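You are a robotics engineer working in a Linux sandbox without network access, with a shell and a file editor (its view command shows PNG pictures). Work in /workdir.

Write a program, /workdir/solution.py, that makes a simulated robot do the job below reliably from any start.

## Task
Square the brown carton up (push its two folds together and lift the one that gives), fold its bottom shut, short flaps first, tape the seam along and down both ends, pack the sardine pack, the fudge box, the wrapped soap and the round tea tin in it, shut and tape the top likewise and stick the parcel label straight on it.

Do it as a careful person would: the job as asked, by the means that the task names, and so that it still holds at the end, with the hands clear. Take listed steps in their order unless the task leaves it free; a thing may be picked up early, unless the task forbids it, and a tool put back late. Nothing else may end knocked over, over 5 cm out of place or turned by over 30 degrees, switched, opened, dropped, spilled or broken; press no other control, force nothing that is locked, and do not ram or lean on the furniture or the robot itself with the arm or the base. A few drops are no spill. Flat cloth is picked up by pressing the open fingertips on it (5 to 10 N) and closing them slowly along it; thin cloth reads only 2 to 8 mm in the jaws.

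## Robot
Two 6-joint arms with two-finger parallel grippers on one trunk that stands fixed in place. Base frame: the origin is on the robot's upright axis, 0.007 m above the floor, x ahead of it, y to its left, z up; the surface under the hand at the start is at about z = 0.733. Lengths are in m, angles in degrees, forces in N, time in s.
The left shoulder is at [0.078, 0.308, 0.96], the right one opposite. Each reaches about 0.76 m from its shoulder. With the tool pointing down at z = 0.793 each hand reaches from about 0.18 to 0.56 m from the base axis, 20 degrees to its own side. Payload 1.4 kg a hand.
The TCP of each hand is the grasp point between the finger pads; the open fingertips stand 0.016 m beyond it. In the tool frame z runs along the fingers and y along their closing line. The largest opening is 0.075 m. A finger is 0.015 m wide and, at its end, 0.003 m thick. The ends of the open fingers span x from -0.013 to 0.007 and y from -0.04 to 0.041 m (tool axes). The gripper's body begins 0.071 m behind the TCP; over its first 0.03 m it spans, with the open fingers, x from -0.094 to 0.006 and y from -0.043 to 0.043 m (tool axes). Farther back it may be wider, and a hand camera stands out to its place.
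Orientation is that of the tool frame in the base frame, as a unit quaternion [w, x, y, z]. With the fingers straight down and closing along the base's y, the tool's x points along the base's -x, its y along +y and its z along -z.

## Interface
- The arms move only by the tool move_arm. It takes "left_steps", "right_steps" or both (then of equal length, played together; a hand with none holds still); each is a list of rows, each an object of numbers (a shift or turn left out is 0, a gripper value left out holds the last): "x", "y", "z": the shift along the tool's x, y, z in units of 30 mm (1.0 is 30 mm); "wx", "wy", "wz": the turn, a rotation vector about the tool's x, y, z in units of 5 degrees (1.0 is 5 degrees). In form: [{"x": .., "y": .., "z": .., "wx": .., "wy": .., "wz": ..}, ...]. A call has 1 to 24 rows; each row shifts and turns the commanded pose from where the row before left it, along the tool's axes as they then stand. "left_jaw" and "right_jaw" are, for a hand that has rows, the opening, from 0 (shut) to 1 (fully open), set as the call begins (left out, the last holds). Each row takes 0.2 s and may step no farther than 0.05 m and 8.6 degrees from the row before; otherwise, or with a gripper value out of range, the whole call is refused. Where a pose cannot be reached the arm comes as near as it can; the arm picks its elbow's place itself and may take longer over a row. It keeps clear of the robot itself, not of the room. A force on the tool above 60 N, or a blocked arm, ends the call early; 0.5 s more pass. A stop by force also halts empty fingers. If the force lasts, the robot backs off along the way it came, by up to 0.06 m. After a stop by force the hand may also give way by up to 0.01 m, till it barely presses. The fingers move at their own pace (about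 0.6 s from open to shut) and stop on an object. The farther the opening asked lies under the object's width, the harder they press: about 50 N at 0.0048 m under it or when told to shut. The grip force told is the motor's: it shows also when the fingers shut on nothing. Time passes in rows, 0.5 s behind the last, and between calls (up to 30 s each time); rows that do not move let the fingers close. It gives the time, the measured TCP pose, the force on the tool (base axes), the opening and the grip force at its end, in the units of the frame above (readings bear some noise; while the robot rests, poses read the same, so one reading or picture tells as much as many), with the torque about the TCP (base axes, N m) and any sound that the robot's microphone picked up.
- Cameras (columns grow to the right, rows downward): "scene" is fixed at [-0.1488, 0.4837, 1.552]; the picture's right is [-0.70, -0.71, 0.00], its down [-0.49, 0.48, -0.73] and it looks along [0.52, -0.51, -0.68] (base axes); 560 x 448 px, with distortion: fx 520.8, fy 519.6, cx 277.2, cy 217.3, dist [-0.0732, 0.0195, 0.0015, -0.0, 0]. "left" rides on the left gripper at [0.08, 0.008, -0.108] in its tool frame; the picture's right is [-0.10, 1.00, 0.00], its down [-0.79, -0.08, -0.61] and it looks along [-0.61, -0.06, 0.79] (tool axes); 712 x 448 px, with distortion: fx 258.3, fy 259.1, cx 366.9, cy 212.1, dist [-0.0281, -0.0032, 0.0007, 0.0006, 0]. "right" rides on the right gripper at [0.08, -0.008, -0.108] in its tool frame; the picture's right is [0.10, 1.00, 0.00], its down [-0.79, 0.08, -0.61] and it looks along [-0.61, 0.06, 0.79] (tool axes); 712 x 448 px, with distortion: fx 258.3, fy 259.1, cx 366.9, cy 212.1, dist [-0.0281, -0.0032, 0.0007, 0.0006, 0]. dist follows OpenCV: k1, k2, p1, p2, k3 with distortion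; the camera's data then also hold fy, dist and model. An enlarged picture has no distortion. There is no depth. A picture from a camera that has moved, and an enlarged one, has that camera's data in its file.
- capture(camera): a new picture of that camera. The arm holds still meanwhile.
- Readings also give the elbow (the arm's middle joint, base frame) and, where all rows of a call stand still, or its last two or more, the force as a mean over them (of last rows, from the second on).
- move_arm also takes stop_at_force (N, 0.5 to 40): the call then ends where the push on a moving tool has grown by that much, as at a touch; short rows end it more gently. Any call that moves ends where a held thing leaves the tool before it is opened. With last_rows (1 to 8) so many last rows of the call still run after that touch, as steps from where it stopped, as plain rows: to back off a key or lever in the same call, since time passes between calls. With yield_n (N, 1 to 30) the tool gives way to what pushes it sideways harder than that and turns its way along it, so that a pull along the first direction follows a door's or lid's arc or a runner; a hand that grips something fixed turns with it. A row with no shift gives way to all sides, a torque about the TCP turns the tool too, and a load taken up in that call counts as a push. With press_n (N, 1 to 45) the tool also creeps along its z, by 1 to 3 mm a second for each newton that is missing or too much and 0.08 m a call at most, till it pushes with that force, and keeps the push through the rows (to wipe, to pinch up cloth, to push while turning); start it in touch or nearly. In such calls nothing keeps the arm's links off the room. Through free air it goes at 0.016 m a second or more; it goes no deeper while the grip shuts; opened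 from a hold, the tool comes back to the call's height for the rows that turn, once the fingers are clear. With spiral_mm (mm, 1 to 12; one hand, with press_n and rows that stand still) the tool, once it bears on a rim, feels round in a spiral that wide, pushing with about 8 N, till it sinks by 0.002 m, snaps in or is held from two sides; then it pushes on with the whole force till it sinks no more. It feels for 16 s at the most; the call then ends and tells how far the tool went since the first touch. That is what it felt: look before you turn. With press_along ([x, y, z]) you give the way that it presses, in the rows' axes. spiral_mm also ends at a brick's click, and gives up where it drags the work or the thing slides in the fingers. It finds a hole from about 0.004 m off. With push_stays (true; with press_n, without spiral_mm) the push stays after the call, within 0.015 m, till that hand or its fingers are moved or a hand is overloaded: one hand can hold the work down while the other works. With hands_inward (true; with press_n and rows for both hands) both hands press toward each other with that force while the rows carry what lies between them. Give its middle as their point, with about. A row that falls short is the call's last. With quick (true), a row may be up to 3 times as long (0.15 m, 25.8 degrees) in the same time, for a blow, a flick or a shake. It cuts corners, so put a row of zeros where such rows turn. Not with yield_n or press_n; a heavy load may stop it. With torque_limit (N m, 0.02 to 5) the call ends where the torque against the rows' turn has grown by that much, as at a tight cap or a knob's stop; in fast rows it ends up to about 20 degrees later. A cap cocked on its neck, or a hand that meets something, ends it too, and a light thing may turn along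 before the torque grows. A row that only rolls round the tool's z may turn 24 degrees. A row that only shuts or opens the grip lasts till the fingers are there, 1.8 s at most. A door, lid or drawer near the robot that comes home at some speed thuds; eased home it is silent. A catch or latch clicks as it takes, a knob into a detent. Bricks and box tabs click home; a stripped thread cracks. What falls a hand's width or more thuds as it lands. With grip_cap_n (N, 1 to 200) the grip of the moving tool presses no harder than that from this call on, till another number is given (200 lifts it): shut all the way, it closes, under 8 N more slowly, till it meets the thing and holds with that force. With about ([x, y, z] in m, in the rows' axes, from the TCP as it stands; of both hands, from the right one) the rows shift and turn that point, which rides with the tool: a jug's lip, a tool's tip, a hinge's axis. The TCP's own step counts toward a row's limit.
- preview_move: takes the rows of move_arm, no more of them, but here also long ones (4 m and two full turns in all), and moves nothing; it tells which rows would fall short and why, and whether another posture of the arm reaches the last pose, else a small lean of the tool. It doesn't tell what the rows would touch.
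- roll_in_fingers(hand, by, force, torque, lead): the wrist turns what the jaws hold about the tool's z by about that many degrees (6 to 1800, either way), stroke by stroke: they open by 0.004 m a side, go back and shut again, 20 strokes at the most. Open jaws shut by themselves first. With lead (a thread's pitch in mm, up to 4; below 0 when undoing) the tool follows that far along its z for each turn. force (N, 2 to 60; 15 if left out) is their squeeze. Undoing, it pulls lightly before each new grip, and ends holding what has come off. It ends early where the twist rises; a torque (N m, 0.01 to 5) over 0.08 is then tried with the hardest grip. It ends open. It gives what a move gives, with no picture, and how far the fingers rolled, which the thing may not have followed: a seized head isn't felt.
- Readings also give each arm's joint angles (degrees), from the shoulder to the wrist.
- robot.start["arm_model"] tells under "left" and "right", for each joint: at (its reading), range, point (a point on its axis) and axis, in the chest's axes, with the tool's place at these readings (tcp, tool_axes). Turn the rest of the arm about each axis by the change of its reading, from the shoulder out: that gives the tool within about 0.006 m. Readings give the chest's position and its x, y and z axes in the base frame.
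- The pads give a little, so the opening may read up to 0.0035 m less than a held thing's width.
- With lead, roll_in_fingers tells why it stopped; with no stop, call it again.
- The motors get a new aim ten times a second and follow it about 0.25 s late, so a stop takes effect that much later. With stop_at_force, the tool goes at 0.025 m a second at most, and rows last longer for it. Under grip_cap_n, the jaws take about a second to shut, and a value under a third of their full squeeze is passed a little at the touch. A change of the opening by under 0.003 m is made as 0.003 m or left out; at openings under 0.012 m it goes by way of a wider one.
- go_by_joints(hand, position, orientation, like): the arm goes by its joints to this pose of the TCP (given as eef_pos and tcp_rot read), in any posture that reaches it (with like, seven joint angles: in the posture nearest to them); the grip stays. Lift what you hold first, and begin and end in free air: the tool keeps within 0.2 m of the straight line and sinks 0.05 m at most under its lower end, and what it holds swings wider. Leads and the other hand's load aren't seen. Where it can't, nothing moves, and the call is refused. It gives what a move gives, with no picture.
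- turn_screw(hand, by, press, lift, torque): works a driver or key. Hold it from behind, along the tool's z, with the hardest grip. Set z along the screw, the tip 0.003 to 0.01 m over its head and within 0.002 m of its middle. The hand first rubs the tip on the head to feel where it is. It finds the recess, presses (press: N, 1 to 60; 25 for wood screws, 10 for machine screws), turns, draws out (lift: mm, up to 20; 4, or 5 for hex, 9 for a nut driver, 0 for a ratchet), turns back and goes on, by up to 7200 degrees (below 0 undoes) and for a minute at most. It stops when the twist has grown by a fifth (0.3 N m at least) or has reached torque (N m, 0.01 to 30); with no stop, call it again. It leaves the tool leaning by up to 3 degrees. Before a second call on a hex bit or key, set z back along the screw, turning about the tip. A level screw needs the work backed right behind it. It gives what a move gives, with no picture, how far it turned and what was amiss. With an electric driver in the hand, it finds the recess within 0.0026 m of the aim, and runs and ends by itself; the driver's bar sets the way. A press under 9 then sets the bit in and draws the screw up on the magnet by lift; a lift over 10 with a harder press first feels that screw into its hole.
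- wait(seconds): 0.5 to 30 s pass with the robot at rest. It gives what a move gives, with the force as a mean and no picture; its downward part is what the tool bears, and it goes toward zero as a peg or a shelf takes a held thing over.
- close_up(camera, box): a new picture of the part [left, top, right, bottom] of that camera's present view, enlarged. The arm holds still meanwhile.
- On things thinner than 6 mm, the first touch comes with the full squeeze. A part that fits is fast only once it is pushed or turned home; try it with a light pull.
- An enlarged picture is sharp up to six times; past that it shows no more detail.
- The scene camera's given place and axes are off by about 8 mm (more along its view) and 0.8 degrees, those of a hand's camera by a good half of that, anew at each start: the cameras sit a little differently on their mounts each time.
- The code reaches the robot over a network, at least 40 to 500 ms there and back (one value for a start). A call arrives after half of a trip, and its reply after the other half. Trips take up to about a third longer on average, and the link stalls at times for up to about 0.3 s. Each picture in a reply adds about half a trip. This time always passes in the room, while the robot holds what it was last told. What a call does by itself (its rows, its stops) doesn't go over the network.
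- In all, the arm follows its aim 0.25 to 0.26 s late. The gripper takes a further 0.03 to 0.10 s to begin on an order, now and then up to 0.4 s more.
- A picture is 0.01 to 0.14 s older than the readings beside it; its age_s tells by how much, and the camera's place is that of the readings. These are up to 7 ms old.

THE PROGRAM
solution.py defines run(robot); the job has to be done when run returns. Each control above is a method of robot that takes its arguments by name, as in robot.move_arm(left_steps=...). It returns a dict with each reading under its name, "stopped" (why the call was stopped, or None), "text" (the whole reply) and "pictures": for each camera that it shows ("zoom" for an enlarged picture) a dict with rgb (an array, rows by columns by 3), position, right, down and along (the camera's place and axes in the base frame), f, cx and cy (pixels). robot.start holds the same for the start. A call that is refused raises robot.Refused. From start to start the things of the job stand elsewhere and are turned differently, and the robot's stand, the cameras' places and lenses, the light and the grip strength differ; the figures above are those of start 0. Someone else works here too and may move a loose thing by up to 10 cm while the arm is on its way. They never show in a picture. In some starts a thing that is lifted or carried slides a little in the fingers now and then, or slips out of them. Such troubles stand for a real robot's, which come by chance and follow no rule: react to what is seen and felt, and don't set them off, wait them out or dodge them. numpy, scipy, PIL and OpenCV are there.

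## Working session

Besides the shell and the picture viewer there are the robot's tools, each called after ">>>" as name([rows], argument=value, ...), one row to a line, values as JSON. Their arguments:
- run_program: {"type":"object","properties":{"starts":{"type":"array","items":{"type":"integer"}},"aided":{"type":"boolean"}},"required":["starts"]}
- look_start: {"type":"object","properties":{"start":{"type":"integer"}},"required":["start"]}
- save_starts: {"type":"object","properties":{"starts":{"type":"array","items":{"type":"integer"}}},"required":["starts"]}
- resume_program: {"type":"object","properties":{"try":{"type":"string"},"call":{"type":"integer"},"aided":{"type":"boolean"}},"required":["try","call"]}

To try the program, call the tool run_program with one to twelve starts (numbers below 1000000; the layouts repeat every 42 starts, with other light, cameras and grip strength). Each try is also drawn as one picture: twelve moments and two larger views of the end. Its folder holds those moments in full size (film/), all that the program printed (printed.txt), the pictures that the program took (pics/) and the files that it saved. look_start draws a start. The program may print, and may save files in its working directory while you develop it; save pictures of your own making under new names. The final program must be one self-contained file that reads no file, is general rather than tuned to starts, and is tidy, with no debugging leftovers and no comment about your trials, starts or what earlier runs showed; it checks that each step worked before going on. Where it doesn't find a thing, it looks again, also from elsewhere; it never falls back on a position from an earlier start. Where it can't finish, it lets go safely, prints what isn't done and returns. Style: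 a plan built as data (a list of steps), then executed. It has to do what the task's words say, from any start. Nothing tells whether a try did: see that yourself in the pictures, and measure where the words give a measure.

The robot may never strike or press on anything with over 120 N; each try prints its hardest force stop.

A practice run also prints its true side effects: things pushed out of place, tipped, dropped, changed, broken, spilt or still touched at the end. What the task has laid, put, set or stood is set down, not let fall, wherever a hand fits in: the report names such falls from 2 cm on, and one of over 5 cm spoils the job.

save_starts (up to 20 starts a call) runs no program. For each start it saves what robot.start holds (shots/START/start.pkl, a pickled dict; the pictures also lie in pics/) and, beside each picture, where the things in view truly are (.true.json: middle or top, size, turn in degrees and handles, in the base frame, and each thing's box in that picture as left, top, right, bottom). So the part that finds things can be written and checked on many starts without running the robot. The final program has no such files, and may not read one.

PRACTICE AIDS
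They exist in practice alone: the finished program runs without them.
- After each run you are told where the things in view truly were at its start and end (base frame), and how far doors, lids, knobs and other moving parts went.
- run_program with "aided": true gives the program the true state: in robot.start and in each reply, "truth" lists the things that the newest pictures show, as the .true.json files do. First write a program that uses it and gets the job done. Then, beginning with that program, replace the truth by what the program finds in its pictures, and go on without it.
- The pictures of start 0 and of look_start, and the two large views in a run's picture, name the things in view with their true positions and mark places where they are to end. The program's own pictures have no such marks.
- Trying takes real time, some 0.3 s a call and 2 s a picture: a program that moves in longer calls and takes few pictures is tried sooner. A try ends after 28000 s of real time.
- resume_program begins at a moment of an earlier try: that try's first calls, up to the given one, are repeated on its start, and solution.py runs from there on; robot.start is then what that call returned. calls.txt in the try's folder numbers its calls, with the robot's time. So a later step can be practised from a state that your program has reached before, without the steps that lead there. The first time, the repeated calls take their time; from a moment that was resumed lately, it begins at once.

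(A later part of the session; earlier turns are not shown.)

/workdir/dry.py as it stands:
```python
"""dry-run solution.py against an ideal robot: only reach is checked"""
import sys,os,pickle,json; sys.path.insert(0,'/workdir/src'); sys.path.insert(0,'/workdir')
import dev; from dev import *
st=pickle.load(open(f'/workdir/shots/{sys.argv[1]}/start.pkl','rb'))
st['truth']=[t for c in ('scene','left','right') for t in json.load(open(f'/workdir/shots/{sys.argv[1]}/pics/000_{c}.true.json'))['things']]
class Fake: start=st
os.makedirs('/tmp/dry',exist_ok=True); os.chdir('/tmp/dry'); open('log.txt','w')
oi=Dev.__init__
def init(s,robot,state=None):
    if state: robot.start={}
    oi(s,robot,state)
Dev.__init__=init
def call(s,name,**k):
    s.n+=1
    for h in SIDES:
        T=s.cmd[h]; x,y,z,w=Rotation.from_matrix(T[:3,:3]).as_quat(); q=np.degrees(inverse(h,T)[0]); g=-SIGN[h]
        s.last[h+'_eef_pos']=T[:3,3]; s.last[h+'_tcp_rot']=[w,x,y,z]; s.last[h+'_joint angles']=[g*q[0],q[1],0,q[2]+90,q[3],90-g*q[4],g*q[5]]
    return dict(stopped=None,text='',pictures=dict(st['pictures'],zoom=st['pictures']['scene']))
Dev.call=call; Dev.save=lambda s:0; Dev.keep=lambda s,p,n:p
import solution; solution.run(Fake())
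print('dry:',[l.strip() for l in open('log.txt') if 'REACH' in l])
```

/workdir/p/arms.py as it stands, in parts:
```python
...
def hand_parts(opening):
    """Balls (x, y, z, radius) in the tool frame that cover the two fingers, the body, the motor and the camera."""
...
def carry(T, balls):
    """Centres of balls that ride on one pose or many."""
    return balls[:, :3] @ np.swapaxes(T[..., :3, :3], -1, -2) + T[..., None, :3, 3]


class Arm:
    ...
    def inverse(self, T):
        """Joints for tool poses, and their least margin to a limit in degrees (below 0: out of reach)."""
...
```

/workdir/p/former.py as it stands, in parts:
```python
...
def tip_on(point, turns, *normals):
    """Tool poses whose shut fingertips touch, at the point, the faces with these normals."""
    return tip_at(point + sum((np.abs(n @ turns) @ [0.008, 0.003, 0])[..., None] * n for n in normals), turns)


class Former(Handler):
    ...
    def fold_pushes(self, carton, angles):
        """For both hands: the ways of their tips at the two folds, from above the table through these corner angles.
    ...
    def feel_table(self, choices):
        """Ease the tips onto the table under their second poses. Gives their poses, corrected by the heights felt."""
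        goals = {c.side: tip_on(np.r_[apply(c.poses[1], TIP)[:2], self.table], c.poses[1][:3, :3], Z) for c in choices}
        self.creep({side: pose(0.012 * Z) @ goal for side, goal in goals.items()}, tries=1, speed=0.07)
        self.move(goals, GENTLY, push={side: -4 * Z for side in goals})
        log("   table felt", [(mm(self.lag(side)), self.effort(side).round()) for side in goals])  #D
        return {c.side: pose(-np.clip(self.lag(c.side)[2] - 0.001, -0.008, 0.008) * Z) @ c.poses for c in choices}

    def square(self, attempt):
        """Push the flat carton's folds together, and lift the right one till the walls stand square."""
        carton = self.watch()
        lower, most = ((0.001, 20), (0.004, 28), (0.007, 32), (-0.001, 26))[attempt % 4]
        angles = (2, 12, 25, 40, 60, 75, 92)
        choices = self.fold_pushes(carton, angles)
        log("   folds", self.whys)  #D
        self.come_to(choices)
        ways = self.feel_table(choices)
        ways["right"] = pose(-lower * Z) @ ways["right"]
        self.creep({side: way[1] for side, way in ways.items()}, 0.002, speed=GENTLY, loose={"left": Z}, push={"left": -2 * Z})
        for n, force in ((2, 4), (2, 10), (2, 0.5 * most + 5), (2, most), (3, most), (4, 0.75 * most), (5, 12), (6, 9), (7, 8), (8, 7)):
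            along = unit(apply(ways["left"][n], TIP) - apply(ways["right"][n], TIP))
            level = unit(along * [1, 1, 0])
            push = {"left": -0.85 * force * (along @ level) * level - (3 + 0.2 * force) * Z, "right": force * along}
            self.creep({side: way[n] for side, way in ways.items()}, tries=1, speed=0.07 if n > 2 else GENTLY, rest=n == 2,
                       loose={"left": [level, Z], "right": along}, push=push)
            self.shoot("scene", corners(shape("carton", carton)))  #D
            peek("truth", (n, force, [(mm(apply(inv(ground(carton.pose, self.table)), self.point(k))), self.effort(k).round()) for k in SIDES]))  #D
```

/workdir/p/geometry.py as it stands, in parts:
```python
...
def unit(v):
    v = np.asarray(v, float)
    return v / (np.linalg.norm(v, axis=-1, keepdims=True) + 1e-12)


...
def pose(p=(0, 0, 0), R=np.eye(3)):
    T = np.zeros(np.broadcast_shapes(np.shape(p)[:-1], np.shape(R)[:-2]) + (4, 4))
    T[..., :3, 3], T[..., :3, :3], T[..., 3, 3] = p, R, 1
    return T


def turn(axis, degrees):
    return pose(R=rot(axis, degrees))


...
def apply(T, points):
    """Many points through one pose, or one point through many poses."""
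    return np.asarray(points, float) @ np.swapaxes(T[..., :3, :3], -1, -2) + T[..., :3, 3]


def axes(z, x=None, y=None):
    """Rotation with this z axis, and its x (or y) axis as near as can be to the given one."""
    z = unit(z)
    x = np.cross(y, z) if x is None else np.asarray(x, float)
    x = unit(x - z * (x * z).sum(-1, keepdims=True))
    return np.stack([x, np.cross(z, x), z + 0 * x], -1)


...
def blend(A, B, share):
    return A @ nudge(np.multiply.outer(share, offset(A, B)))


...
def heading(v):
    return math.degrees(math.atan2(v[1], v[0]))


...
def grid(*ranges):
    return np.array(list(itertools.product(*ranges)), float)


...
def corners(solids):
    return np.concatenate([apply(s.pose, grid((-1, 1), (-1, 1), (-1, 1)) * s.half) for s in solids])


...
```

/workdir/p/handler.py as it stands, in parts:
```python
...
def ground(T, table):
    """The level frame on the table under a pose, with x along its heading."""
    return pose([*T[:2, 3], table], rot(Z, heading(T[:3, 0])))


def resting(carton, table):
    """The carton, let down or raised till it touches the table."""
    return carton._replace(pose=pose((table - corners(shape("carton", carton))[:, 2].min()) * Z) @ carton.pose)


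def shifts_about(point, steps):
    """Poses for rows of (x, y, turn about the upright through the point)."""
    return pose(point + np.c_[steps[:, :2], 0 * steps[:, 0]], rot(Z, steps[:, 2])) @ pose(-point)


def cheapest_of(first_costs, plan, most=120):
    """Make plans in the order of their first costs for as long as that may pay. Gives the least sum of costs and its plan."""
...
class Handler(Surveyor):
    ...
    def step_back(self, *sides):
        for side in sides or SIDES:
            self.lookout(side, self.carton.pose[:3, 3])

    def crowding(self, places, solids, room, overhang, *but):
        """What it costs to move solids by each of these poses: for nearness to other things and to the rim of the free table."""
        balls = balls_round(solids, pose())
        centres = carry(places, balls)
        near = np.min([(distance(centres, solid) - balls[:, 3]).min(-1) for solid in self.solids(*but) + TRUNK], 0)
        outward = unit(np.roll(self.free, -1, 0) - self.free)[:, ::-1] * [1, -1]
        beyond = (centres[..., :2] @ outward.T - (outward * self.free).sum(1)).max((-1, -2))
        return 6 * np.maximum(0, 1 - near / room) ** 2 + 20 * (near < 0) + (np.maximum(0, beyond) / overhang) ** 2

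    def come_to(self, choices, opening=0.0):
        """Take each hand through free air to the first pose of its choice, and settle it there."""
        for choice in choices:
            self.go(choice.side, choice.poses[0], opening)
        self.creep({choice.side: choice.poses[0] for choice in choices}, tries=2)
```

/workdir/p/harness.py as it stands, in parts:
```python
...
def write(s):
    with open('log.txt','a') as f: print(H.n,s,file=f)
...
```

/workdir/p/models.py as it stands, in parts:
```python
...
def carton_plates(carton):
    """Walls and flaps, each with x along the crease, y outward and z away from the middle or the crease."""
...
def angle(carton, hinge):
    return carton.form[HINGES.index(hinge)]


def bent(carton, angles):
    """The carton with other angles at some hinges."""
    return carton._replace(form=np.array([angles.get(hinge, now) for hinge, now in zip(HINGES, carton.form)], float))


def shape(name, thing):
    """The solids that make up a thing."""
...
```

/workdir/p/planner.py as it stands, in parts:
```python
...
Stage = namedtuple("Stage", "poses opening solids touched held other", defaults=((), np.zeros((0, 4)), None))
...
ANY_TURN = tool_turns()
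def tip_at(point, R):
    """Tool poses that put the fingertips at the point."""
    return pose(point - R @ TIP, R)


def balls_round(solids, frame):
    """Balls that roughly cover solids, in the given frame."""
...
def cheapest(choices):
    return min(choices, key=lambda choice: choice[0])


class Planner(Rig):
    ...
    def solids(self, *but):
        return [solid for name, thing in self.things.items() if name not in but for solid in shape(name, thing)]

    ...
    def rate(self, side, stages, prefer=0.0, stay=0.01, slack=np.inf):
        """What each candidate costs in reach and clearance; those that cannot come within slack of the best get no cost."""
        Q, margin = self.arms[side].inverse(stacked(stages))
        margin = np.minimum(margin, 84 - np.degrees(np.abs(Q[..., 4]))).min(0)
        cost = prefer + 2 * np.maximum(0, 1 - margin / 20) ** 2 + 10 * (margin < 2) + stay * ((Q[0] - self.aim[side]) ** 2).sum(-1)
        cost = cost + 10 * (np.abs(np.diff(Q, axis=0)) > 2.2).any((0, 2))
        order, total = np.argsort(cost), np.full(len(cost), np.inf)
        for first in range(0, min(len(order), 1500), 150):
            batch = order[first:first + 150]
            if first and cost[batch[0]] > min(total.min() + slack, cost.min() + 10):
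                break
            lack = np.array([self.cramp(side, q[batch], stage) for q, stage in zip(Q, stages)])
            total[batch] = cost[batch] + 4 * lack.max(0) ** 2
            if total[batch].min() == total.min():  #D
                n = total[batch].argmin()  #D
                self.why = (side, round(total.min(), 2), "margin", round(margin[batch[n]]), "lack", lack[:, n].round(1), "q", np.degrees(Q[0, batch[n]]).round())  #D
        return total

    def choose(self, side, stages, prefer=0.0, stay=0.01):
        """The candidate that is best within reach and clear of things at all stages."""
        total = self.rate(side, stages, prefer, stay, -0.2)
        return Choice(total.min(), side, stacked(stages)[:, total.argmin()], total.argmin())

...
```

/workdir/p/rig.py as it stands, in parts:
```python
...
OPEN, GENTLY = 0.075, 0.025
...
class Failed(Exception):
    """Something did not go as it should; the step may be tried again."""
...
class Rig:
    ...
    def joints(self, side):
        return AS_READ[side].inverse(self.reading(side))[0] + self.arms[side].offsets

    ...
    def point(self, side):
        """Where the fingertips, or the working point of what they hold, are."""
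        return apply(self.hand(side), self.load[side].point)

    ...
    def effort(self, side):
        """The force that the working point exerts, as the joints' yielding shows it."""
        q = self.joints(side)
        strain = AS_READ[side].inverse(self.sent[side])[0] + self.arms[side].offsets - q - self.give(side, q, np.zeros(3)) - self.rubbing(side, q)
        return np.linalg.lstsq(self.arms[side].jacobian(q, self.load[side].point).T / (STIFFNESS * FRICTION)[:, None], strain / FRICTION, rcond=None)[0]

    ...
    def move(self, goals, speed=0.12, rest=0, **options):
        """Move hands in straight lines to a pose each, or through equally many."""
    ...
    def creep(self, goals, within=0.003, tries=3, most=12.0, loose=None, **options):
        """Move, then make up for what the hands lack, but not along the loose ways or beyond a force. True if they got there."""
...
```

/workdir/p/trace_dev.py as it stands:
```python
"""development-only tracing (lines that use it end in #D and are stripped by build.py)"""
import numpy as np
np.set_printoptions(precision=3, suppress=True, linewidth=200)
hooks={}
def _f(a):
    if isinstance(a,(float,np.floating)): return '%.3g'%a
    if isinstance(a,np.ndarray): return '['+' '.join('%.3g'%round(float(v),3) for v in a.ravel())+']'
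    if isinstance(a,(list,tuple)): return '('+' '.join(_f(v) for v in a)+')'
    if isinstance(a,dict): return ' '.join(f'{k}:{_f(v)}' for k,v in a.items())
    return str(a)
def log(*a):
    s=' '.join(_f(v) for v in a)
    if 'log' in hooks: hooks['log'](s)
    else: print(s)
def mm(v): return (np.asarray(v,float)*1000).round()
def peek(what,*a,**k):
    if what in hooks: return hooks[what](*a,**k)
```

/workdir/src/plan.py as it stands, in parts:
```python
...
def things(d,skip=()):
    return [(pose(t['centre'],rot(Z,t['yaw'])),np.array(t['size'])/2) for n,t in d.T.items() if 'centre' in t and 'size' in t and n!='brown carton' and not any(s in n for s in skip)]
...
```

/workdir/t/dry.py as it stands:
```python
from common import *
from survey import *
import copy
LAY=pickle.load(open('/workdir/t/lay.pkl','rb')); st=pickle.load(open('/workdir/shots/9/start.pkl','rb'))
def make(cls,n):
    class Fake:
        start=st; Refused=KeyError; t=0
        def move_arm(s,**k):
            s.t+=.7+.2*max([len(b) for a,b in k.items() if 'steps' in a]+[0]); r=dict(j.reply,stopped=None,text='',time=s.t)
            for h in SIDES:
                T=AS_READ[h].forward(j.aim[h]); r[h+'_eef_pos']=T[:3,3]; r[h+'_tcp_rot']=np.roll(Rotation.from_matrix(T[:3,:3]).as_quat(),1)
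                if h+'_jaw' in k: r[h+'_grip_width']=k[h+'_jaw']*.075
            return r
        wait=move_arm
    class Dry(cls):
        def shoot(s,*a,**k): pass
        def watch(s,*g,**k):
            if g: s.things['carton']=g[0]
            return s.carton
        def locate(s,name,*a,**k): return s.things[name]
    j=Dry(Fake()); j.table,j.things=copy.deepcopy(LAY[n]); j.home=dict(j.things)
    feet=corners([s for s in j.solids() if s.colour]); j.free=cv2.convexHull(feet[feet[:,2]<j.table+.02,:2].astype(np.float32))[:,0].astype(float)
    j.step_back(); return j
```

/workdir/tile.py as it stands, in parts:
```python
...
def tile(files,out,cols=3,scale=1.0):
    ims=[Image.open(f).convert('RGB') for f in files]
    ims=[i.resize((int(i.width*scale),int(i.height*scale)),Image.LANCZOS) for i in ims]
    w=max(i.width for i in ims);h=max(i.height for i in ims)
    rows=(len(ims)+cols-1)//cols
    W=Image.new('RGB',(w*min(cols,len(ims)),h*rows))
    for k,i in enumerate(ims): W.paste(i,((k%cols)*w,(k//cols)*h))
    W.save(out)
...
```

```bash
cd /workdir && python3 - <<'E'
s=open('p/former.py').read()
i=s.index('    def square(')
s=s[:i]+'''    def raise_walls(self, carton, attempt):
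        """Push the carton's folds together, and lift the right one till the walls stand upright. The hands stay on it."""
        corner = angle(carton, "corner") if angle(carton, "corner") > 6 else 2
        angles = [corner] + [a for a in (12, 25, 40, 60, 75, 88) if a > corner + 5 or a > 80]
        choices = self.fold_pushes(carton, angles)
        log("   folds", self.whys)  #D
        self.come_to(choices)
        left_up, right_up, most = ((0.001, -0.001, 22), (0.002, -0.004, 28), (0.0, 0.002, 26), (0.0, -0.007, 31))[attempt % 4]
        ways = {side: pose(up * Z) @ way for (side, way), up in zip(self.feel_table(choices).items(), (left_up, right_up))}
        self.creep({side: way[1] for side, way in ways.items()}, 0.0015, speed=0.06)
        forces = np.interp(angles, (12, 25, 40, 60, 90), (most if corner < 12 else 16, 15, 10, 7, 5))
        for n, force in [(2, 3), (2, 0.4 * forces[0]), *enumerate(forces, 2)]:
            span = apply(ways["left"][n], TIP) - apply(ways["right"][n], TIP)
            push = {"left": -force * unit(span) * [1, 1, 0] - (n > 3) * 3 * Z, "right": force * unit(span)}
            self.move({side: way[n] for side, way in ways.items()}, 0.07 if n > 2 else GENTLY, 3 * (n == 2), push=push)
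            off = (self.lag("right") - self.lag("left")) @ unit(span)
            self.shoot("scene", corners(shape("carton", carton))) if n in (3, 5) else None  #D
            peek("truth", (n, force, mm(off), [(mm(apply(inv(ground(carton.pose, self.table)), self.point(k))), self.effort(k).round()) for k in SIDES]))  #D
            self.things["carton"] = bent(carton, {"corner": angles[n - 2]})
            first = off if n == 2 else first
            if off < -0.012 - 0.0007 * force or off - first > 0.024:
                self.move({side: way[n:1:-1] for side, way in ways.items()}, 0.07, push={side: 0.2 * push[side] for side in SIDES})
                self.move({side: way[1::-1] for side, way in ways.items()}, 0.07)
                raise Failed("the carton did not open")
        return {side: way[-2] for side, way in ways.items()}

    def break_in(self, holds, most):
        """Lean the walls over the other way and back, so that the creases stop pulling the carton flat."""
        carton, G = self.carton, ground(self.carton.pose, self.table)
        steps = grid(np.arange(-0.06, 0.13, 0.02), np.arange(-0.12, 0.05, 0.02), [0])
        places = pose(steps)
        cost = sum(self.crowding(places, shape("carton", bent(carton, {"corner": a})), 0.025, 0.08, "carton") for a in (90, most)) + 6 * np.hypot(*steps[:, :2].T)
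        cost += sum(self.rate(side, [Stage(pose(share * steps) @ holds[side], 0, self.solids("carton")) for share in (0.5, 1)]) for side in SIDES)
        place = places[cost.argmin()]
        log("   slide", mm(place[:3, 3]), cost.min())  #D
        self.move({side: place @ holds[side] for side in SIDES}, 0.07, push=self.push)
        self.things["carton"] = carton = carton._replace(pose=place @ carton.pose)
        self.move({"left": pose(0.012 * G[:3, 0] + 0.06 * Z) @ place @ holds["left"]})
        angles, forces = (90, 90, 100, 115, 130, most, 130, 115, 100, 91), (0, 6, 6, 4, 2, 2, 1, 1, 2, 4)
        cartons = [bent(carton, {"corner": a}) for a in angles]
        turns, along = np.tile(ANY_TURN, (2, 1, 1)), np.repeat([0.0, 0.05], len(ANY_TURN))
        poses = [tip_on(apply(carton_plates(c)["back"].pose, np.outer(along, X) + CARD / 2 * Y), turns, Z) for c in cartons]
        poses[0] = pose(0.03 * Z) @ poses[0]
        stages = [Stage(P, 0, self.solids("carton"), shape("carton", c), other=self.joints("right")) for P, c in zip(poses, cartons[:6])]
        choice = self.choose("left", stages, 2 + 2 * turns[:, 2, 2] + 5 * along)
        log("   top", self.why)  #D
        self.come_to([choice])
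        for n in range(1, len(angles)):
            self.move({"left": poses[n][choice.index]}, 0.04 if n == 1 else 0.08, push={"left": -forces[n] * Z})
            self.shoot("scene") if n in (1, 5, 9) else None  #D
            peek("truth", (angles[n], mm(self.lag("left")), self.effort("left").round())) if n in (1, 5, 9) else None  #D
            if n == 2:
                self.move({"right": pose(-0.05 * G[:3, 0] + 0.02 * Z) @ place @ holds["right"]})
        self.move({"left": poses[0][choice.index]}, 0.06)

    def square(self, attempt):
        """Square the flat carton up, so that it stays so by itself."""
        carton = self.watch(*[bent(self.carton, {"corner": a}) for a in ((2, 25, 50, 75, 100) if attempt else [2])])
        if angle(carton, "corner") < 76:
            self.break_in(self.raise_walls(carton, attempt), min(142 + 3 * attempt, 154))
            self.step_back()
            if angle(self.watch(*[bent(self.carton, {"corner": a}) for a in (90, 65, 40)]), "corner") < 76:
                raise Failed("the carton sank back")

    def pinch_for(self, cartons, hinge, skews=(0,)):
        """The best way for a hand to pinch a flap and take the carton through these states. It may come in askew to the flap."""
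        lean, flip, off, skew = grid(range(-70, 71, 10), (0, 180), np.linspace(-1, 1, 7), skews).T
        plates = [carton_plates(carton) for carton in cartons]
        flaps = [P.pop(hinge) for P in plates]
        at, turns = np.outer(off * (flaps[0].half[0] - 0.035), X) + (FLAP / 2 - 0.018) * Z, rot(Y, 180 + lean) @ rot(Z, flip)
        entry, held, out = pose(at, rot(X, skew) @ turns), pose(at, turns), pose(0.055 * Z - 0.015 * turns[:, :, 2])
        others, rests = self.solids("carton"), [list(P.values()) for P in plates]
        stages = [Stage(flaps[0].pose @ out @ entry, PINCH, others + rests[0] + flaps[:1]), Stage(flaps[0].pose @ entry, PINCH, others, rests[0])]
        stages += [Stage(flap.pose @ held, CARD, others, rest) for flap, rest in zip(flaps[1:], rests[1:])]
        stages.append(Stage(flaps[-1].pose @ out @ held, PINCH, others + rests[-1]))
        return cheapest(self.choose(side, stages, 0.5 * off ** 2 + (lean / 80) ** 2 + (skew / 30) ** 2) for side in SIDES)

    def stand_plan(self, carton):
        """The cost of turning the lying carton bottom up, with its states on the way and the hand that does it."""
        B = carton.pose
        edge = apply(B, [0, -(WIDTH + CARD) / 2, HEIGHT / 2 + FLAP])
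        tipped = pose(edge, rot(B[:3, 0], 25)) @ pose(-edge) @ B
        steps = grid(np.arange(-0.15, 0.16, 0.05), np.arange(-0.1, 0.11, 0.05), range(-45, 46, 15))
        places, standing = shifts_about(B[:3, 3], steps), resting(carton._replace(pose=B @ turn(X, 90)), self.table)
        goals = places @ standing.pose
        cost = self.crowding(places, shape("carton", standing), 0.04, 0.03, "carton") + 5 * np.linalg.norm(goals[:, :2, 3] - [0.42, -0.2], axis=1)

        def plan(n):
            way = [resting(carton._replace(pose=P), self.table + 0.015) for P in blend(tipped, goals[n], np.array([0.3, 0.65, 1]))]
            cartons = [carton, carton._replace(pose=tipped), *way, carton._replace(pose=goals[n])]
            choice = self.pinch_for(cartons, ("back", "bottom"), (0, -12, -24))
            return choice.cost + sum(self.crowding(pose()[None], shape("carton", c), 0.02, 1, "carton")[0] for c in way[:2]), (cartons, choice)

        return cheapest_of(cost, plan, 40)
'''
s=s.replace('''[-1])
''','''[-1])
PINCH = 0.05
''',1)
open('p/former.py','w').write(s)
E
cd t && cat > d1.py <<'E'
from dry import *
from former import *
import trace_dev
trace_dev.hooks['log']=lambda s: print(s) if any(k in s for k in ('slide','top','route')) else None
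for n in sorted(LAY):
    print('==',n); j=make(Former,n); t=time.time()
    try:
        j.square(0)
    except Failed as e: print('FAILED',e); j.things['carton']=bent(j.carton,{'corner':90})
    t1=time.time(); c,(cs,ch)=j.stand_plan(j.carton); G=inv(carton_plates(cs[0])['back','bottom'].pose)@ch.poses[1]
    print('  stand',round(c,1),round(ch.cost,1),ch.side,mm(cs[0].pose[:2,3]),round(heading(cs[0].pose[:3,0])),mm(cs[-1].pose[:2,3]),round(heading(cs[-1].pose[:3,0])),mm(G[0,3]),G[:3,2].round(2),'%.1f %.1f s'%(t1-t,time.time()-t1))
E
python3 d1.py 2>&1 | cut -c1-170
```

```text
== 0
   slide [0 -80 0] 0.505
   top (left 0.67 margin 18 lack [0 0 0 0 0 0] q [-55 46 -32 40 -0 -100])
  stand 1.6 1.4 left [ 383. -278.] 88 [ 383. -228.] 118 -28.0 [ 0.87 -0.2  -0.46] 0.7 2.5 s
== 1
   slide [0 0 0] 0.117
   top (left 0.84 margin 24 lack [0 0 0 0 0 0] q [-57 47 -26 15 6 -88])
  stand 1.9 1.7 right [ 404. -280.] 64 [ 404. -230.] 19 -83.0 [-0.5  -0.35 -0.79] 0.8 2.4 s
== 2
   slide [40 -80 0] 18.9
FAILED the left arm cannot go that way
  stand 2.0 1.5 left [ 299. -274.] 74 [ 349. -274.] 119 -28.0 [ 0.87 -0.2  -0.46] 0.3 2.4 s
== 3
   slide [40 -60 0] 0.663
   top (left 0.93 margin 19 lack [0 0 0 0 0 0] q [-70 49 -32 26 5 84])
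  stand 4.8 4.1 left [ 348. -343.] 98 [ 348. -293.] 143 -28.0 [ 0.94 -0.14 -0.31] 0.5 2.5 s
== 5
   slide [-60 -80 0] 6.99
   top (left 2.02 margin 13 lack [0 0.1 0.1 0.1 0.1 0.1] q [-48 58 -40 0 -17 23])
  stand 1.7 1.5 left [ 499. -314.] 73 [ 449. -214.] 118 -55.0 [ 0.87 -0.1  -0.49] 1.1 2.2 s
== 6
   slide [-20 -20 0] 0.17
   top (left 0.84 margin 19 lack [0 0 0 0 0 0] q [-59 50 -31 18 7 -89])
  stand 1.8 1.2 left [ 393. -296.] 73 [ 343. -296.] 118 -28.0 [ 0.87 -0.1  -0.49] 0.6 2.3 s
== 7
   slide [-40 -60 0] 1.64
   top (left 2.34 margin 9 lack [0 0.1 0.1 0.1 0.1 0.1] q [-60 63 -46 1 -6 20])
  stand 3.2 2.4 left [ 422. -389.] 82 [ 372. -339.] 127 -55.0 [ 0.87 -0.1  -0.49] 0.5 2.2 s
== 8
   slide [0 -100 0] 0.728
   top (left 0.78 margin 15 lack [0 0 0 0 0 0] q [-62 50 -37 28 -0 -91])
  stand 2.5 2.2 left [ 332. -309.] 86 [ 382. -259.] 131 -28.0 [ 0.94 -0.07 -0.33] 0.6 2.5 s
== 9
   slide [-20 -120 0] 0.771
   top (left 0.31 margin 22 lack [0 0 0 0 0 0] q [-50 40 -29 49 7 -92])
  stand 1.4 0.9 left [ 417. -147.] 81 [417. -97.] 126 -28.0 [ 0.64 -0.16 -0.75] 0.5 2.2 s
== 10
FAILED the right arm cannot go that way
  stand 0.9 0.8 left [ 467. -163.] 125 [ 417. -213.] 125 -28.0 [ 0.87 -0.1  -0.49] 0.2 1.1 s
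== 11
   slide [0 -60 0] 0.418
   top (left 0.56 margin 25 lack [0 0 0 0 0 0] q [-42 44 -25 27 -0 -92])
  stand 1.3 1.0 left [ 499. -158.] 96 [ 449. -158.] 126 -55.0 [ 0.77 -0.13 -0.63] 0.6 2.1 s
== 16
   slide [-40 -100 0] 1.94
   top (left 1.43 margin 19 lack [0 0.1 0.1 0.1 0.1 0.1] q [-53 53 -32 6 -5 48])
  stand 1.1 1.0 right [ 470. -290.] 58 [ 420. -190.] 13 0.0 [-0.34 -0.2  -0.92] 0.5 2.1 s
== 18
   slide [80 -80 0] 0.714
   top (left 0.74 margin 16 lack [0 0 0 0 0 0] q [-60 49 -35 28 -2 91])
  stand 1.5 1.4 left [ 418. -260.] 118 [ 418. -210.] 163 -28.0 [ 0.87  0.   -0.5 ] 0.6 2.4 s
```

```bash
cd /workdir && python3 - <<'E'
s=open('p/planner.py').read()
s=s.replace("+ 10 * (margin < 2) + stay","+ (12 - margin) * (margin < 2) + stay")
open('p/planner.py','w').write(s)
s=open('p/handler.py').read()
s=s.replace("for solid in self.solids(*but) + TRUNK], 0)","for solid in self.solids(*but)], 0)")
open('p/handler.py','w').write(s)
open('p/closer.py','w').write('''from former import *

# ---------------------------------------------------------------- folding the flaps shut

FLAP_FORCE = 4.5


def spring_back(most):
    """The angle at which a flap comes to rest after it was folded this far."""
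    return 0.66 * (most - 12)


def seam_frame(carton, end):
    """A level frame in the middle of an end's shut face, with x along the seam towards the robot's left."""
    along = unit(carton.pose[:3, 0] * [1, 1, 0])
    middle = np.mean([carton_plates(carton)[wall].pose[:3, 3] for wall in WALLS], 0) + (HEIGHT / 2 + CARD) * Z
    return pose(middle, axes(Z, along * np.sign(along @ [-0.5, 0.87, 0])))


def touching(plate, points, turns, opening):
    """Tool poses with the tips at points on a plate, backed off till the hand just touches it; and by how far."""
    balls, poses = np.vstack(hand_parts(opening)), tip_at(apply(plate.pose, points), turns)
    local = carry(inv(plate.pose) @ poses, balls)
    over = (np.abs(local[..., 0]) < plate.half[0] + 0.004) & (np.abs(local[..., 2]) < plate.half[2] + 0.006)
    back = np.where(over, plate.half[1] + balls[:, 3] - local[..., 1], 0).max(-1)
    return pose(back[..., None] * plate.pose[:3, 1]) @ poses, back


class Closer(Former):
    """Folds an end of the carton shut."""

    def stroke(self, side, hinge, cartons, opening, turns, spots, prefer, others):
        """The best way for a hand to come to a flap and push it through the carton's states, with these turns in each."""
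        plates = [carton_plates(carton) for carton in cartons]
        flaps, solids = [P.pop(hinge) for P in plates], self.solids("carton")
        poses, backs = zip(*[touching(flap, spots, R, opening) for flap, R in zip(flaps, turns)])
        near = pose(0.02 * flaps[0].pose[:3, 1]) @ poses[0]
        stages = [Stage(pose(0.01 * flaps[0].pose[:3, 1] + 0.05 * Z) @ near, opening, solids + shape("carton", cartons[0]), other=others[0]),
                  Stage(near, opening, solids, list(plates[0].values()), other=others[0])]
        stages += [Stage(P, opening, solids, list(rest.values()), other=q) for P, rest, q in zip(poses, plates, others)]
        return self.choose(side, stages, prefer + (np.array(backs) ** 2).mean(0) / 0.015 ** 2)

    def short_strokes(self, carton, end, most):
        """Open jaws bear on each short flap at two points, which holds the carton square while the flaps go in."""
        S, plates = seam_frame(carton, end), carton_plates(carton)
        hinges = [(wall, end) for wall in sorted(SHORT, key=lambda wall: -plates[wall].pose[:3, 3] @ S[:3, 0])]
        angles = np.linspace([angle(carton, hinge) for hinge in hinges], most, 9)
        cartons = [bent(carton, dict(zip(hinges, pair), corner=90)) for pair in angles]
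        cartons = [c._replace(pose=S @ inv(seam_frame(c, end)) @ c.pose) for c in cartons]
        first, last, flip = grid(range(0, 76, 5), range(0, 61, 5), (0, 180)).T
        choices, others = [], [None] * len(angles)
        for side, hinge, run in zip(SIDES, hinges, angles.T):
            tilts = first + np.outer(np.clip((run - 80) / (most - 80), 0, 1), last - first)
            turns = S[:3, :3] @ rot(Y, 180 + SIGN[side] * tilts) @ rot(Z, flip)
            prefer = ((first - 40) / 30) ** 2 + ((last - first) / 60) ** 2
            choices.append(self.stroke(side, hinge, cartons, OPEN, turns, (0.06 - FLAP / 2) * Z, prefer, others))
            self.whys = getattr(self, "whys", [])[-1:] + [(self.why, np.array([first, last, flip])[:, choices[-1].index])]  #D
            others = self.arms[side].inverse(choices[-1].poses[2:])[0]
        return hinges, cartons, choices

    def bridge(self, carton, end, wall):
        """The right hand's way to hold both short flaps down with its fingers' slanting backs, clear of this wall's flap."""
        S = seam_frame(carton, end)
        aside = -carton_plates(carton)[wall].pose[:3, 1]
        yaw, twist, off = grid((0, 180), range(-16, 17, 4), (0.02, 0.026, 0.032)).T
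        turns = S[:3, :3] @ rot(Z, yaw + twist) @ rot(Y, 225)
        down = pose(S[:3, 3] + off[:, None] * aside - 0.005 * Z - turns @ [-0.048, 0, -0.0235], turns)
        held = carton_plates(bent(carton, {(wall, end): 50}))
        stages = [Stage(pose(0.1 * Z) @ down, 0, self.solids()), Stage(down, 0, self.solids("carton"), [held[w, end] for w in LONG])]
        return self.choose("right", stages, (twist / 25) ** 2)

    def long_strokes(self, carton, end, walls, bridged):
        """The left hand folds the first of these walls' flaps and the right one the other. Gives the cost, too."""
        hinges, along = [(wall, end) for wall in walls], seam_frame(carton, end)[:3, 0]
        start = np.array([angle(carton, hinge) for hinge in hinges])
        angles, bridge, others = np.linspace(start, 88, 6), None, [None] * 6
        if bridged:
            bridge, half = self.bridge(carton, end, walls[0]), [max(50, start[0]), start[1]]
            angles = np.r_[np.linspace(start, half, 4), np.linspace(half, 88, 6)[1:]]
            others = [self.arms["right"].inverse(bridge.poses[1])[0]] * 4 + others
        cartons, choices = [bent(carton, dict(zip(hinges, pair))) for pair in angles], []
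        for side, hinge in zip(SIDES, hinges):
            states = cartons if side == "left" else cartons[-6:]
            turns, off = np.tile(ANY_TURN, (2, 1, 1)), np.repeat([0.008, 0.03], len(ANY_TURN))
            spots = np.outer(off * SIGN[side] * np.sign(carton_plates(carton)[hinge].pose[:3, 0] @ along), X) + (0.064 - FLAP / 2) * Z
            prefer = 10 * np.maximum(0, 0.45 + SIGN[side] * turns[:, :, 2] @ along) ** 2 + 30 * (off - 0.008)
            choices.append(self.stroke(side, hinge, states, 0, [turns] * len(states), spots, prefer, others))
            self.whys = getattr(self, "whys", [])[-1:] + [self.why]  #D
            others = self.arms[side].inverse(choices[-1].poses[-6:])[0]
        return sum(choice.cost for choice in choices + [bridge] * bridged), hinges, cartons, choices, bridge
''')
open('p/taper.py','w').write('''from closer import *

# ---------------------------------------------------------------- taping

GUN_GRIP = pose([-0.195, 0.031, -0.004], rot(Y, -20) @ axes(-Z, X))

# The roller's way: along the seam and above it, the gun's backward lean, and the push along the seam and upward.
END = LENGTH / 2 + CARD / 2 + ROLLER
TAPE_WAY = np.array([(-END - 0.03, -0.05, 12, 0, 0), (-END, -0.072, 12, 5.5, 0), (-END, -0.005, 12, 5.5, 0), (-END + 0.004, 0.009, 14, 2, -1),
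                     (-END + 0.015, ROLLER, 16, 0.7, -6), (0.01, ROLLER, 16, 0.7, -6),
                     (END - 0.015, ROLLER, -30, 0.7, -6), (END - 0.004, 0.009, -40, -2, -2), (END, -0.005, -45, -5.5, 0),
                     (END, -0.072, -45, -5.5, 0), (END + 0.06, -0.05, -45, 0, 0)])
HANDOVER = 5


def gun_poses(S, way):
    return S @ pose(way[:, :1] * X + way[:, 1:2] * Z, rot(Y, -way[:, 2]) @ axes(Y, -Z))


class Taper(Closer):
    """Tapes a seam with the gun in the right hand, while the left one holds the carton."""

    def tape_plan(self, carton, end, grip):
        """The right hand's way with the gun, and the left hand's two holds: first on both long flaps, then beside the seam."""
        S, solids = seam_frame(carton, end), self.solids("carton", "tape gun")
        shut = shape("carton", bent(carton, {(wall, end): 90 for wall in WALLS}))
        guns = gun_poses(S, TAPE_WAY)
        held = balls_round(shape("tape gun", Thing(pose())), grip)
        way = self.choose("right", [Stage(gun @ grip, 0.022, solids, held=held) for gun in guns], stay=0)
        self.whys = [self.why]  #D
        passing = [(shape("tape gun", Thing(gun)), q) for gun, q in zip(guns, self.arms["right"].inverse(way.poses)[0])]
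        along, tilt, flip = grid((0.065, 0.08), range(-10, 61, 5), (0, 180)).T
        first = S @ tip_at(np.outer(along, X), rot(Y, 180 + tilt) @ rot(Z, flip))
        spots = np.repeat(grid((0.1, 0.06, 0.0), (-0.07, 0.07), [0]), len(ANY_TURN), 0)
        second = tip_on(apply(S, spots), np.tile(ANY_TURN, (6, 1, 1)), Z)
        holds = []
        for poses, opening, moments, prefer in ((first, OPEN, passing[HANDOVER:HANDOVER + 1], ((tilt - 25) / 40) ** 2 + 10 * (along - 0.065)),
                                                (second, 0, passing[HANDOVER:], 2 * (1 + second[:, 2, 2]) ** 2 + 3 * spots[:, 0])):
            stages = [Stage(pose((0.03 + 0.6 * opening) * Z) @ poses, opening, solids + moments[0][0], other=moments[0][1])]
            holds.append(self.choose("left", stages + [Stage(poses, opening, solids + gun, shut, other=q) for gun, q in moments], prefer))
            self.whys.append(self.why)  #D
        return way, *holds
''')
E
cd t && cat > map.py <<'E'
from dry import *
from taper import *
import multiprocessing as mp
j=make(Taper,9); j.things={}; j.table=.74
def one(a):
    x,y,yaw=a; out=[]
    for end,R,z in (('bottom',rot(X,180),.1355),('top',np.eye(3),.0545)):
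        c=Thing(pose([x,y,.74+z],rot(Z,yaw)@R),np.array([90.]+[0]*4+[90*(end=='top')]*4)); s=bent(c,{(w,end):90 for w in SHORT})
        out+=[sum(k.cost for k in j.short_strokes(c,end,152 if end=='bottom' else 125)[2]),min(j.long_strokes(s,end,w,end=='top')[0] for w in (LONG,LONG[::-1]))]
        t=j.tape_plan(c,end,GUN_GRIP); out+=[t[0].cost,t[1].cost,t[2].cost]
    return out
if __name__=='__main__':
    XS,YS,YAWS=eval(sys.argv[1]); t=time.time()
    with mp.Pool(2) as p: R=np.array(p.map(one,[(x,y,w) for w in YAWS for x in XS for y in YS])).reshape(len(YAWS),len(XS),len(YS),-1)
    for w,A in zip(YAWS,R):
        print('yaw',w,YS)
        for x,B in zip(XS,A): print(x,'  '.join(''.join('%d'%v if v<10 else '#' for v in c[:5])+'/'+''.join('%d'%v if v<10 else '#' for v in c[5:]) for c in B))
    print(time.time()-t)
E
OPENBLAS_NUM_THREADS=1 python3 map.py "(.5,.45,.4,.35),(0,-.07,-.14,-.21,-.28),(90,105,120,135,150)"
```

```text
yaw 90 (0, -0.07, -0.14, -0.21, -0.28)
0.5 #4#0#/18#0#  #4#0#/28#0#  #4#18/#9#08  #4#34/#8015  #50#1/#90#1
0.45 42#0#/07#0#  #2#0#/16#0#  #2#08/27#0#  #2113/27005  #3021/59011
0.4 31#0#/07#0#  #1#0#/05#0#  #1#0#/14#0#  #1004/25007  #1011/39002
0.35 20#0#/08#0#  #0#0#/06#0#  #0#0#/14#0#  #010#/23008  #1003/36005
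yaw 105 (0, -0.07, -0.14, -0.21, -0.28)
0.5 #2#0#/#4#0#  #3#0#/#3#0#  #300#/#500#  #6008/#900#  #7025/##018
0.45 #1#0#/#3#0#  #1#0#/#3#0#  #100#/4400#  #200#/4#00#  #4009/#8007
0.4 #0#0#/14#0#  #0#0#/23#0#  #000#/2400#  #100#/35007  #2005/49002
0.35 #0#0#/04#0#  #0#0#/13#0#  #000#/2300#  #1004/35004  #2001/37000
yaw 120 (0, -0.07, -0.14, -0.21, -0.28)
0.5 #1#0#/#500#  #100#/#7007  #1003/#7001  #1001/#6000  #4#11/#9001
0.45 #0#0#/#400#  #0008/#4008  #1001/#5000  #1000/#6000  #1000/#7000
0.4 #0#0#/#300#  #0009/44005  #0000/35000  #0000/#4000  #2000/#6000
0.35 #0#0#/2360#  #0409/24504  #0500/35500  #1500/44500  #3400/44400
yaw 135 (0, -0.07, -0.14, -0.21, -0.28)
0.5 #0#03/#5001  #0#00/#4000  #0#00/#4000  #1#00/#7#00  #3#10/###00
0.45 #0006/#5001  #0000/#3000  #0000/#3000  #1#00/#5000  #2#00/#8#00
0.4 #070#/#5701  #0700/#3700  #0700/#3700  #1700/#4700  #3#00/#8900
0.35 #0#03/#4#00  #0#00/45#00  #1#00/43#00  #2#00/#4#00  #4#00/#6#00
yaw 150 (0, -0.07, -0.14, -0.21, -0.28)
0.5 #0#00/#4#00  #0#00/#5#00  #1#00/#7#00  #2#00/###00  #4#20/###10
0.45 #0#00/#3200  #0#00/#4200  #1#00/#6#00  #2#00/###00  #4#10/###00
0.4 #0#00/#3#00  #0#00/#3#00  #1#00/#5#00  #3#00/#8#00  #4#10/###00
0.35 #0#00/#3#00  #0#00/#3#00  #2#00/#4#00  #4#00/#7#00  #5#00/###10
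92.32503175735474
```

```bash
cd /workdir/t && cat > d2.py <<'E'
from map import *
for x,y,yaw in ((.42,-.2,120),(.4,-.14,135),(.42,-.26,105)):
    for end,R,z in (('bottom',rot(X,180),.1355),('top',np.eye(3),.0545)):
        c=Thing(pose([x,y,.74+z],rot(Z,yaw)@R),np.array([90.]+[0]*4+[90*(end=='top')]*4)); s=bent(c,{(w,end):90 for w in SHORT})
        ch=j.short_strokes(c,end,152 if end=='bottom' else 125)[2]
        for w,k in zip(j.whys,ch): log(end,w,np.degrees(j.arms[k.side].inverse(k.poses[-1])[0]).round())
        if end=='top':
            for w in (LONG,LONG[::-1]):
                j.bridge(s,end,w[0]); log('  bridge',j.why); j.long_strokes(s,end,w,True); log('  ',w,j.whys[0]); log('  ',w,j.whys[1])
        t=j.tape_plan(c,end,GUN_GRIP); log('  tape',np.degrees(j.arms['right'].inverse(t[0].poses[[0,5,-2,-1]])[0]).round())
E
python3 d2.py | cut -c1-200
```

```text
bottom ((left 1.78 margin 12 lack [0 0 0 0 0 0 0 0 0 0 0.5] q [-51 17 -15 54 -5 8]) [35 20 180]) [-53 53 -41 59 -2 7]
bottom ((right 52 margin -25 lack [0 0 0 0 0 0.1 0.6 0.9 0.9 0.7 0.9] q [-9 54 -76 113 0 51]) [0 5 180]) [-1 37 -14 70 4 59]
  tape [-27 19 -4 22 56 -19 -11 -9 16 20 43 -2 76 1 37 -12 -57 -24 82 9 21 2 -63 -18]
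top ((left 0.25 margin 45 lack [0 0 0 0 0 0 0 0 0 0 0] q [-50 12 12 27 -6 7]) [40 35 180]) [-53 44 -7 18 -4 6]
top ((right 22.2 margin -4 lack [0 0 0 0 0 0 0 0.2 0.2 0 0] q [-2 37 -32 85 0 -122]) [0 15 0]) [5 36 1 60 14 -116]
  bridge (right 5.71 margin 6 lack [0 1] q [30 20 14 40 -43 -112])
   (back front) (left 3.4 margin 20 lack [0.7 0.8 0 0 0.3 0.4 0.2 0.3 0.5 0.6 0.7] q [-79 37 14 -47 51 -8])
   (back front) (right 0.98 margin 11 lack [0 0 0 0 0 0 0 0] q [11 44 -42 75 33 -84])
  bridge (right 1.78 margin 29 lack [0 0.6] q [31 17 18 56 -45 -89])
   (front back) (left 3.18 margin 21 lack [0 0 0.2 0.5 0.6 0.8 0 0.3 0.7 0.8 0.8] q [-27 58 -30 -1 -56 -66])
   (front back) (right 0.18 margin 25 lack [0 0 0 0 0 0 0 0] q [-28 3 30 63 57 -21])
  tape [-27 22 10 4 56 -19 -11 -8 34 1 43 -2 76 12 47 -32 -57 -24 82 17 32 -17 -63 -18]
bottom ((left 0.49 margin 18 lack [0 0 0 0 0 0 0 0 0 0 0] q [-58 3 1 52 7 -10]) [35 10 180]) [-53 48 -33 65 1 -8]
bottom ((right 53.8 margin -26 lack [0 0 0 0 0 0 0.5 0.7 0.7 0.4 0.5] q [8 52 -76 114 0 -127]) [0 20 0]) [11 40 -19 81 17 -125]
  tape [-16 25 -14 28 59 -23 -1 -4 11 23 48 -6 87 -6 44 -14 -54 -27 95 2 29 -2 -61 -20]
top ((left 0.25 margin 53 lack [0 0 0 0 0 0 0 0 0 0 0] q [-58 -0 25 26 8 -10]) [40 35 180]) [-55 33 13 10 6 -8]
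top ((right 27.6 margin -9 lack [0 0 0 0 0 0 0 0.2 0.2 0 0] q [8 41 -38 87 0 -127]) [0 15 0]) [15 38 -3 62 13 -121]
  bridge (right 5.21 margin 5 lack [0 1] q [40 20 15 39 -43 -113])
   (back front) (left 3.76 margin 21 lack [0.3 0 0 0 0.4 0.8 0.3 0.4 0.4 0.6 0.8] q [-79 36 17 -42 37 53])
   (back front) (right 1.82 margin 16 lack [0 0 0 0 0 0 0.1 0] q [15 46 -36 57 50 -13])
  bridge (right 1.79 margin 21 lack [0 0.6] q [40 14 22 49 -45 -97])
   (front back) (left 1.42 margin 18 lack [0 0 0 0 0.1 0.5 0 0 0 0.2 0.4] q [-22 50 -31 38 -66 2])
   (front back) (right 0.2 margin 27 lack [0 0 0 0 0 0 0 0] q [-16 3 28 61 48 8])
  tape [-16 28 2 11 59 -23 -1 -4 29 4 48 -6 87 7 54 -37 -54 -27 95 11 40 -22 -61 -20]
bottom ((left 3.98 margin 17 lack [0 0 0 0 0 0 0 0 0 0.8 0.9] q [-47 25 -21 45 -20 21]) [45 45 180]) [-51 46 -20 22 -16 17]
bottom ((right 39.1 margin -17 lack [0 0 0 0 0 0 0 0 0 0 0.2] q [-13 39 -54 105 0 -118]) [0 5 0]) [-3 26 3 63 5 -108]
  tape [-40 11 7 17 54 -16 -20 -15 21 18 38 1 65 7 30 -6 -62 -19 71 16 12 9 -66 -12]
top ((left 0.3 margin 20 lack [0 0 0 0 0 0 0 0 0 0 0.1] q [-47 27 -10 36 -17 22]) [40 40 180]) [-52 55 -24 22 -14 18]
top ((right 16.2 margin 1 lack [0 0 0 0 0 0 0 0.4 0.4 0.2 0.5] q [-21 41 -39 87 0 54]) [0 5 180]) [-12 36 3 53 4 63]
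  bridge (right 5.51 margin 14 lack [0 1.1] q [21 21 12 47 -44 -104])
   (back front) (left 1.9 margin 34 lack [0.2 0.3 0 0 0.2 0.5 0 0 0.2 0.3 0.3] q [-77 36 11 -37 36 -7])
   (back front) (right 0.8 margin 28 lack [0 0 0 0 0 0 0 0] q [4 27 -14 53 22 -86])
  bridge (right 2.31 margin 29 lack [0 0.7] q [23 17 18 59 -45 -85])
   (front back) (left 7.74 margin 2 lack [0 0 0 0.1 0.7 1.1 0.4 0.4 0.4 0.8 1.1] q [-32 79 -62 -21 -69 -13])
   (front back) (right 0.18 margin 23 lack [0 0 0 0 0 0 0 0.1] q [-34 -2 32 65 40 31])
  tape [-40 15 21 -1 54 -16 -20 -14 39 -0 38 1 65 17 39 -25 -62 -19 71 22 23 -8 -66 -12]
```

```bash
cd /workdir && python3 - <<'E'
s=open('p/closer.py').read()
a=s.index("        first, last, flip = grid"); b=s.index("    def bridge(")
s=s[:a]+'''        first, last, flip = grid(range(0, 76, 5), range(0, 61, 5), (0, 180)).T
        tilts = first + np.outer(np.clip((angles[:, 0] - 80) / (most - 80), 0, 1), last - first)
        turns, spot = S[:3, :3] @ rot(Y, 180 + tilts) @ rot(Z, flip), (0.06 - FLAP / 2) * Z
        left = self.stroke("left", hinges[0], cartons, OPEN, turns, spot, ((first - 40) / 30) ** 2 + ((last - first) / 60) ** 2, [None] * 9)
        self.whys = [(self.why, np.array([first, last, flip])[:, left.index])]  #D
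        right = self.stroke("right", hinges[1], cartons, 0, [ANY_TURN] * 9, spot, 0, self.arms["left"].inverse(left.poses[2:])[0])
        self.whys.append((self.why, (inv(S) @ right.poses[0])[:3, [2, 0]].T.round(2)))  #D
        return hinges, cartons, [left, right]

'''+s[b:]
s=s.replace("Open jaws bear on each short flap at two points, which holds","The left hand's open jaws bear on their flap at two points, which holds")
open('p/closer.py','w').write(s)
E
sed -i 's/rot(Y, -20) @ axes(-Z, X))/rot(Y, -30) @ axes(-Z, X))/' p/taper.py; cd t;  python3 d2.py | cut -c1-200 | grep -E '^(bottom|top|  tape)'; OPENBLAS_NUM_THREADS=1 python3 map.py "(.5,.45,.4,.35),(-.07,-.14,-.21,-.28),(90,105,120,135)"
```

```text
bottom ((left 1.78 margin 12 lack [0 0 0 0 0 0 0 0 0 0 0.5] q [-51 17 -15 54 -5 8]) [35 20 180]) [-53 53 -41 59 -2 7]
bottom ((right 3.53 margin 19 lack [0 0 0 0 0 0 0.2 0.7 0.9 0.9 0.9] q [-10 25 -29 69 13 -5]) [-0.1 -0.47 -0.88 0.51 0.73 -0.45]) [-1 16 21 26 9 3]
  tape [-26 26 -22 47 51 -29 -9 -1 1 40 41 -10 75 6 23 15 -60 -9 81 17 3 33 -64 1]
top ((left 0.25 margin 45 lack [0 0 0 0 0 0 0 0 0 0 0] q [-50 12 12 27 -6 7]) [40 35 180]) [-53 44 -7 18 -4 6]
top ((right 1.35 margin 9 lack [0 0 0 0 0 0 0 0 0.1 0.1 0] q [-5 34 -28 79 9 -105]) [0.08 -0.16 -0.98 -0.93 0.34 -0.13]) [8 28 15 40 8 -91]
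  tape [-26 26 -3 28 51 -29 -9 -3 21 21 41 -10 75 14 34 -3 -60 -9 81 21 16 16 -64 1]
bottom ((left 0.49 margin 18 lack [0 0 0 0 0 0 0 0 0 0 0] q [-58 3 1 52 7 -10]) [35 10 180]) [-53 48 -33 65 1 -8]
bottom ((right 3.13 margin 20 lack [0 0 0 0 0 0 0 0.6 0.8 0.8 0.8] q [5 26 -31 67 6 -32]) [-0.22 -0.42 -0.88 0.07 0.89 -0.45]) [15 16 21 25 1 -22]
  tape [-14 34 -35 55 53 -34 0 3 -4 44 45 -15 87 -0 31 11 -57 -13 94 9 13 27 -62 -3]
top ((left 0.25 margin 53 lack [0 0 0 0 0 0 0 0 0 0 0] q [-58 -0 25 26 8 -10]) [40 35 180]) [-55 33 13 10 6 -8]
top ((right 1.99 margin 8 lack [0 0 0 0 0 0 0 0 0 0.4 0.4] q [6 39 -35 80 8 -93]) [0.04 -0.18 -0.98 -0.81 0.57 -0.13]) [19 30 12 40 6 -80]
  tape [-14 32 -14 35 53 -34 0 1 16 26 45 -15 87 8 42 -9 -57 -13 94 15 26 9 -62 -3]
bottom ((left 3.98 margin 17 lack [0 0 0 0 0 0 0 0 0 0.8 0.9] q [-47 25 -21 45 -20 21]) [45 45 180]) [-51 46 -20 22 -16 17]
bottom ((right 2.27 margin 8 lack [0 0 0 0 0 0 0 0.2 0.5 0.3 0.1] q [-15 22 -26 80 5 -94]) [-0.05 -0.26 -0.96 -0.91 0.42 -0.07]) [-1 15 21 39 2 -81]
  tape [-38 17 -9 40 49 -26 -19 -8 7 37 37 -6 65 13 14 24 -63 -2 70 25 -9 44 -66 8]
top ((left 0.3 margin 20 lack [0 0 0 0 0 0 0 0 0 0 0.1] q [-47 27 -10 36 -17 22]) [40 40 180]) [-52 55 -24 22 -14 18]
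top ((right 1.25 margin 9 lack [0 0 0 0 0 0 0 0 0 0 0] q [-16 31 -23 79 10 -96]) [0.12 -0.13 -0.98 -0.89 0.42 -0.17]) [-2 27 16 42 9 -81]
  tape [-38 18 8 22 49 -26 -19 -9 27 19 37 -6 65 20 25 6 -63 -2 70 28 5 27 -66 8]
yaw 90 (-0.07, -0.14, -0.21, -0.28)
0.5 44#0#/08#0#  64#16/09#05  84#33/28#15  #5##3/690#2
0.45 22#0#/06#0#  32#0#/07#09  52#15/07#06  73022/29011
0.4 11#0#/05#0#  21#0#/04#0#  51#0#/05#0#  51012/19001
0.35 10#0#/06#0#  20#0#/04#0#  30#0#/03#0#  51#04/06004
yaw 105 (-0.07, -0.14, -0.21, -0.28)
0.5 53#0#/13#0#  73#09/15#0#  86002/19003  #7122/4#014
0.45 31#0#/03#0#  41#0#/0410#  62004/1#004  74003/28006
0.4 30#0#/03#0#  30#0#/04#0#  41008/1500#  62005/19008
0.35 30#0#/03#0#  30#0#/03#0#  4100#/0500#  62005/17002
yaw 120 (-0.07, -0.14, -0.21, -0.28)
0.5 6110#/2700#  71#0#/27006  81#02/26001  94#11/39#01
0.45 4010#/1400#  41005/25003  71001/26000  81#00/37000
0.4 30#0#/0400#  40004/15003  50000/14000  72#00/26000
0.35 20#0#/04408  30201/15200  41200/14200  73300/24200
yaw 135 (-0.07, -0.14, -0.21, -0.28)
0.5 70#00/44#00  90#00/44#00  #1#00/47#00  93#10/6##00
0.45 70#00/33000  40#00/33000  71#00/35#00  92#00/38#00
0.4 30700/23700  30700/23600  41#00/24600  63#00/38#00
0.35 30#00/15#00  31#00/13#00  42#00/14#00  54#00/26#00
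64.19663834571838
```

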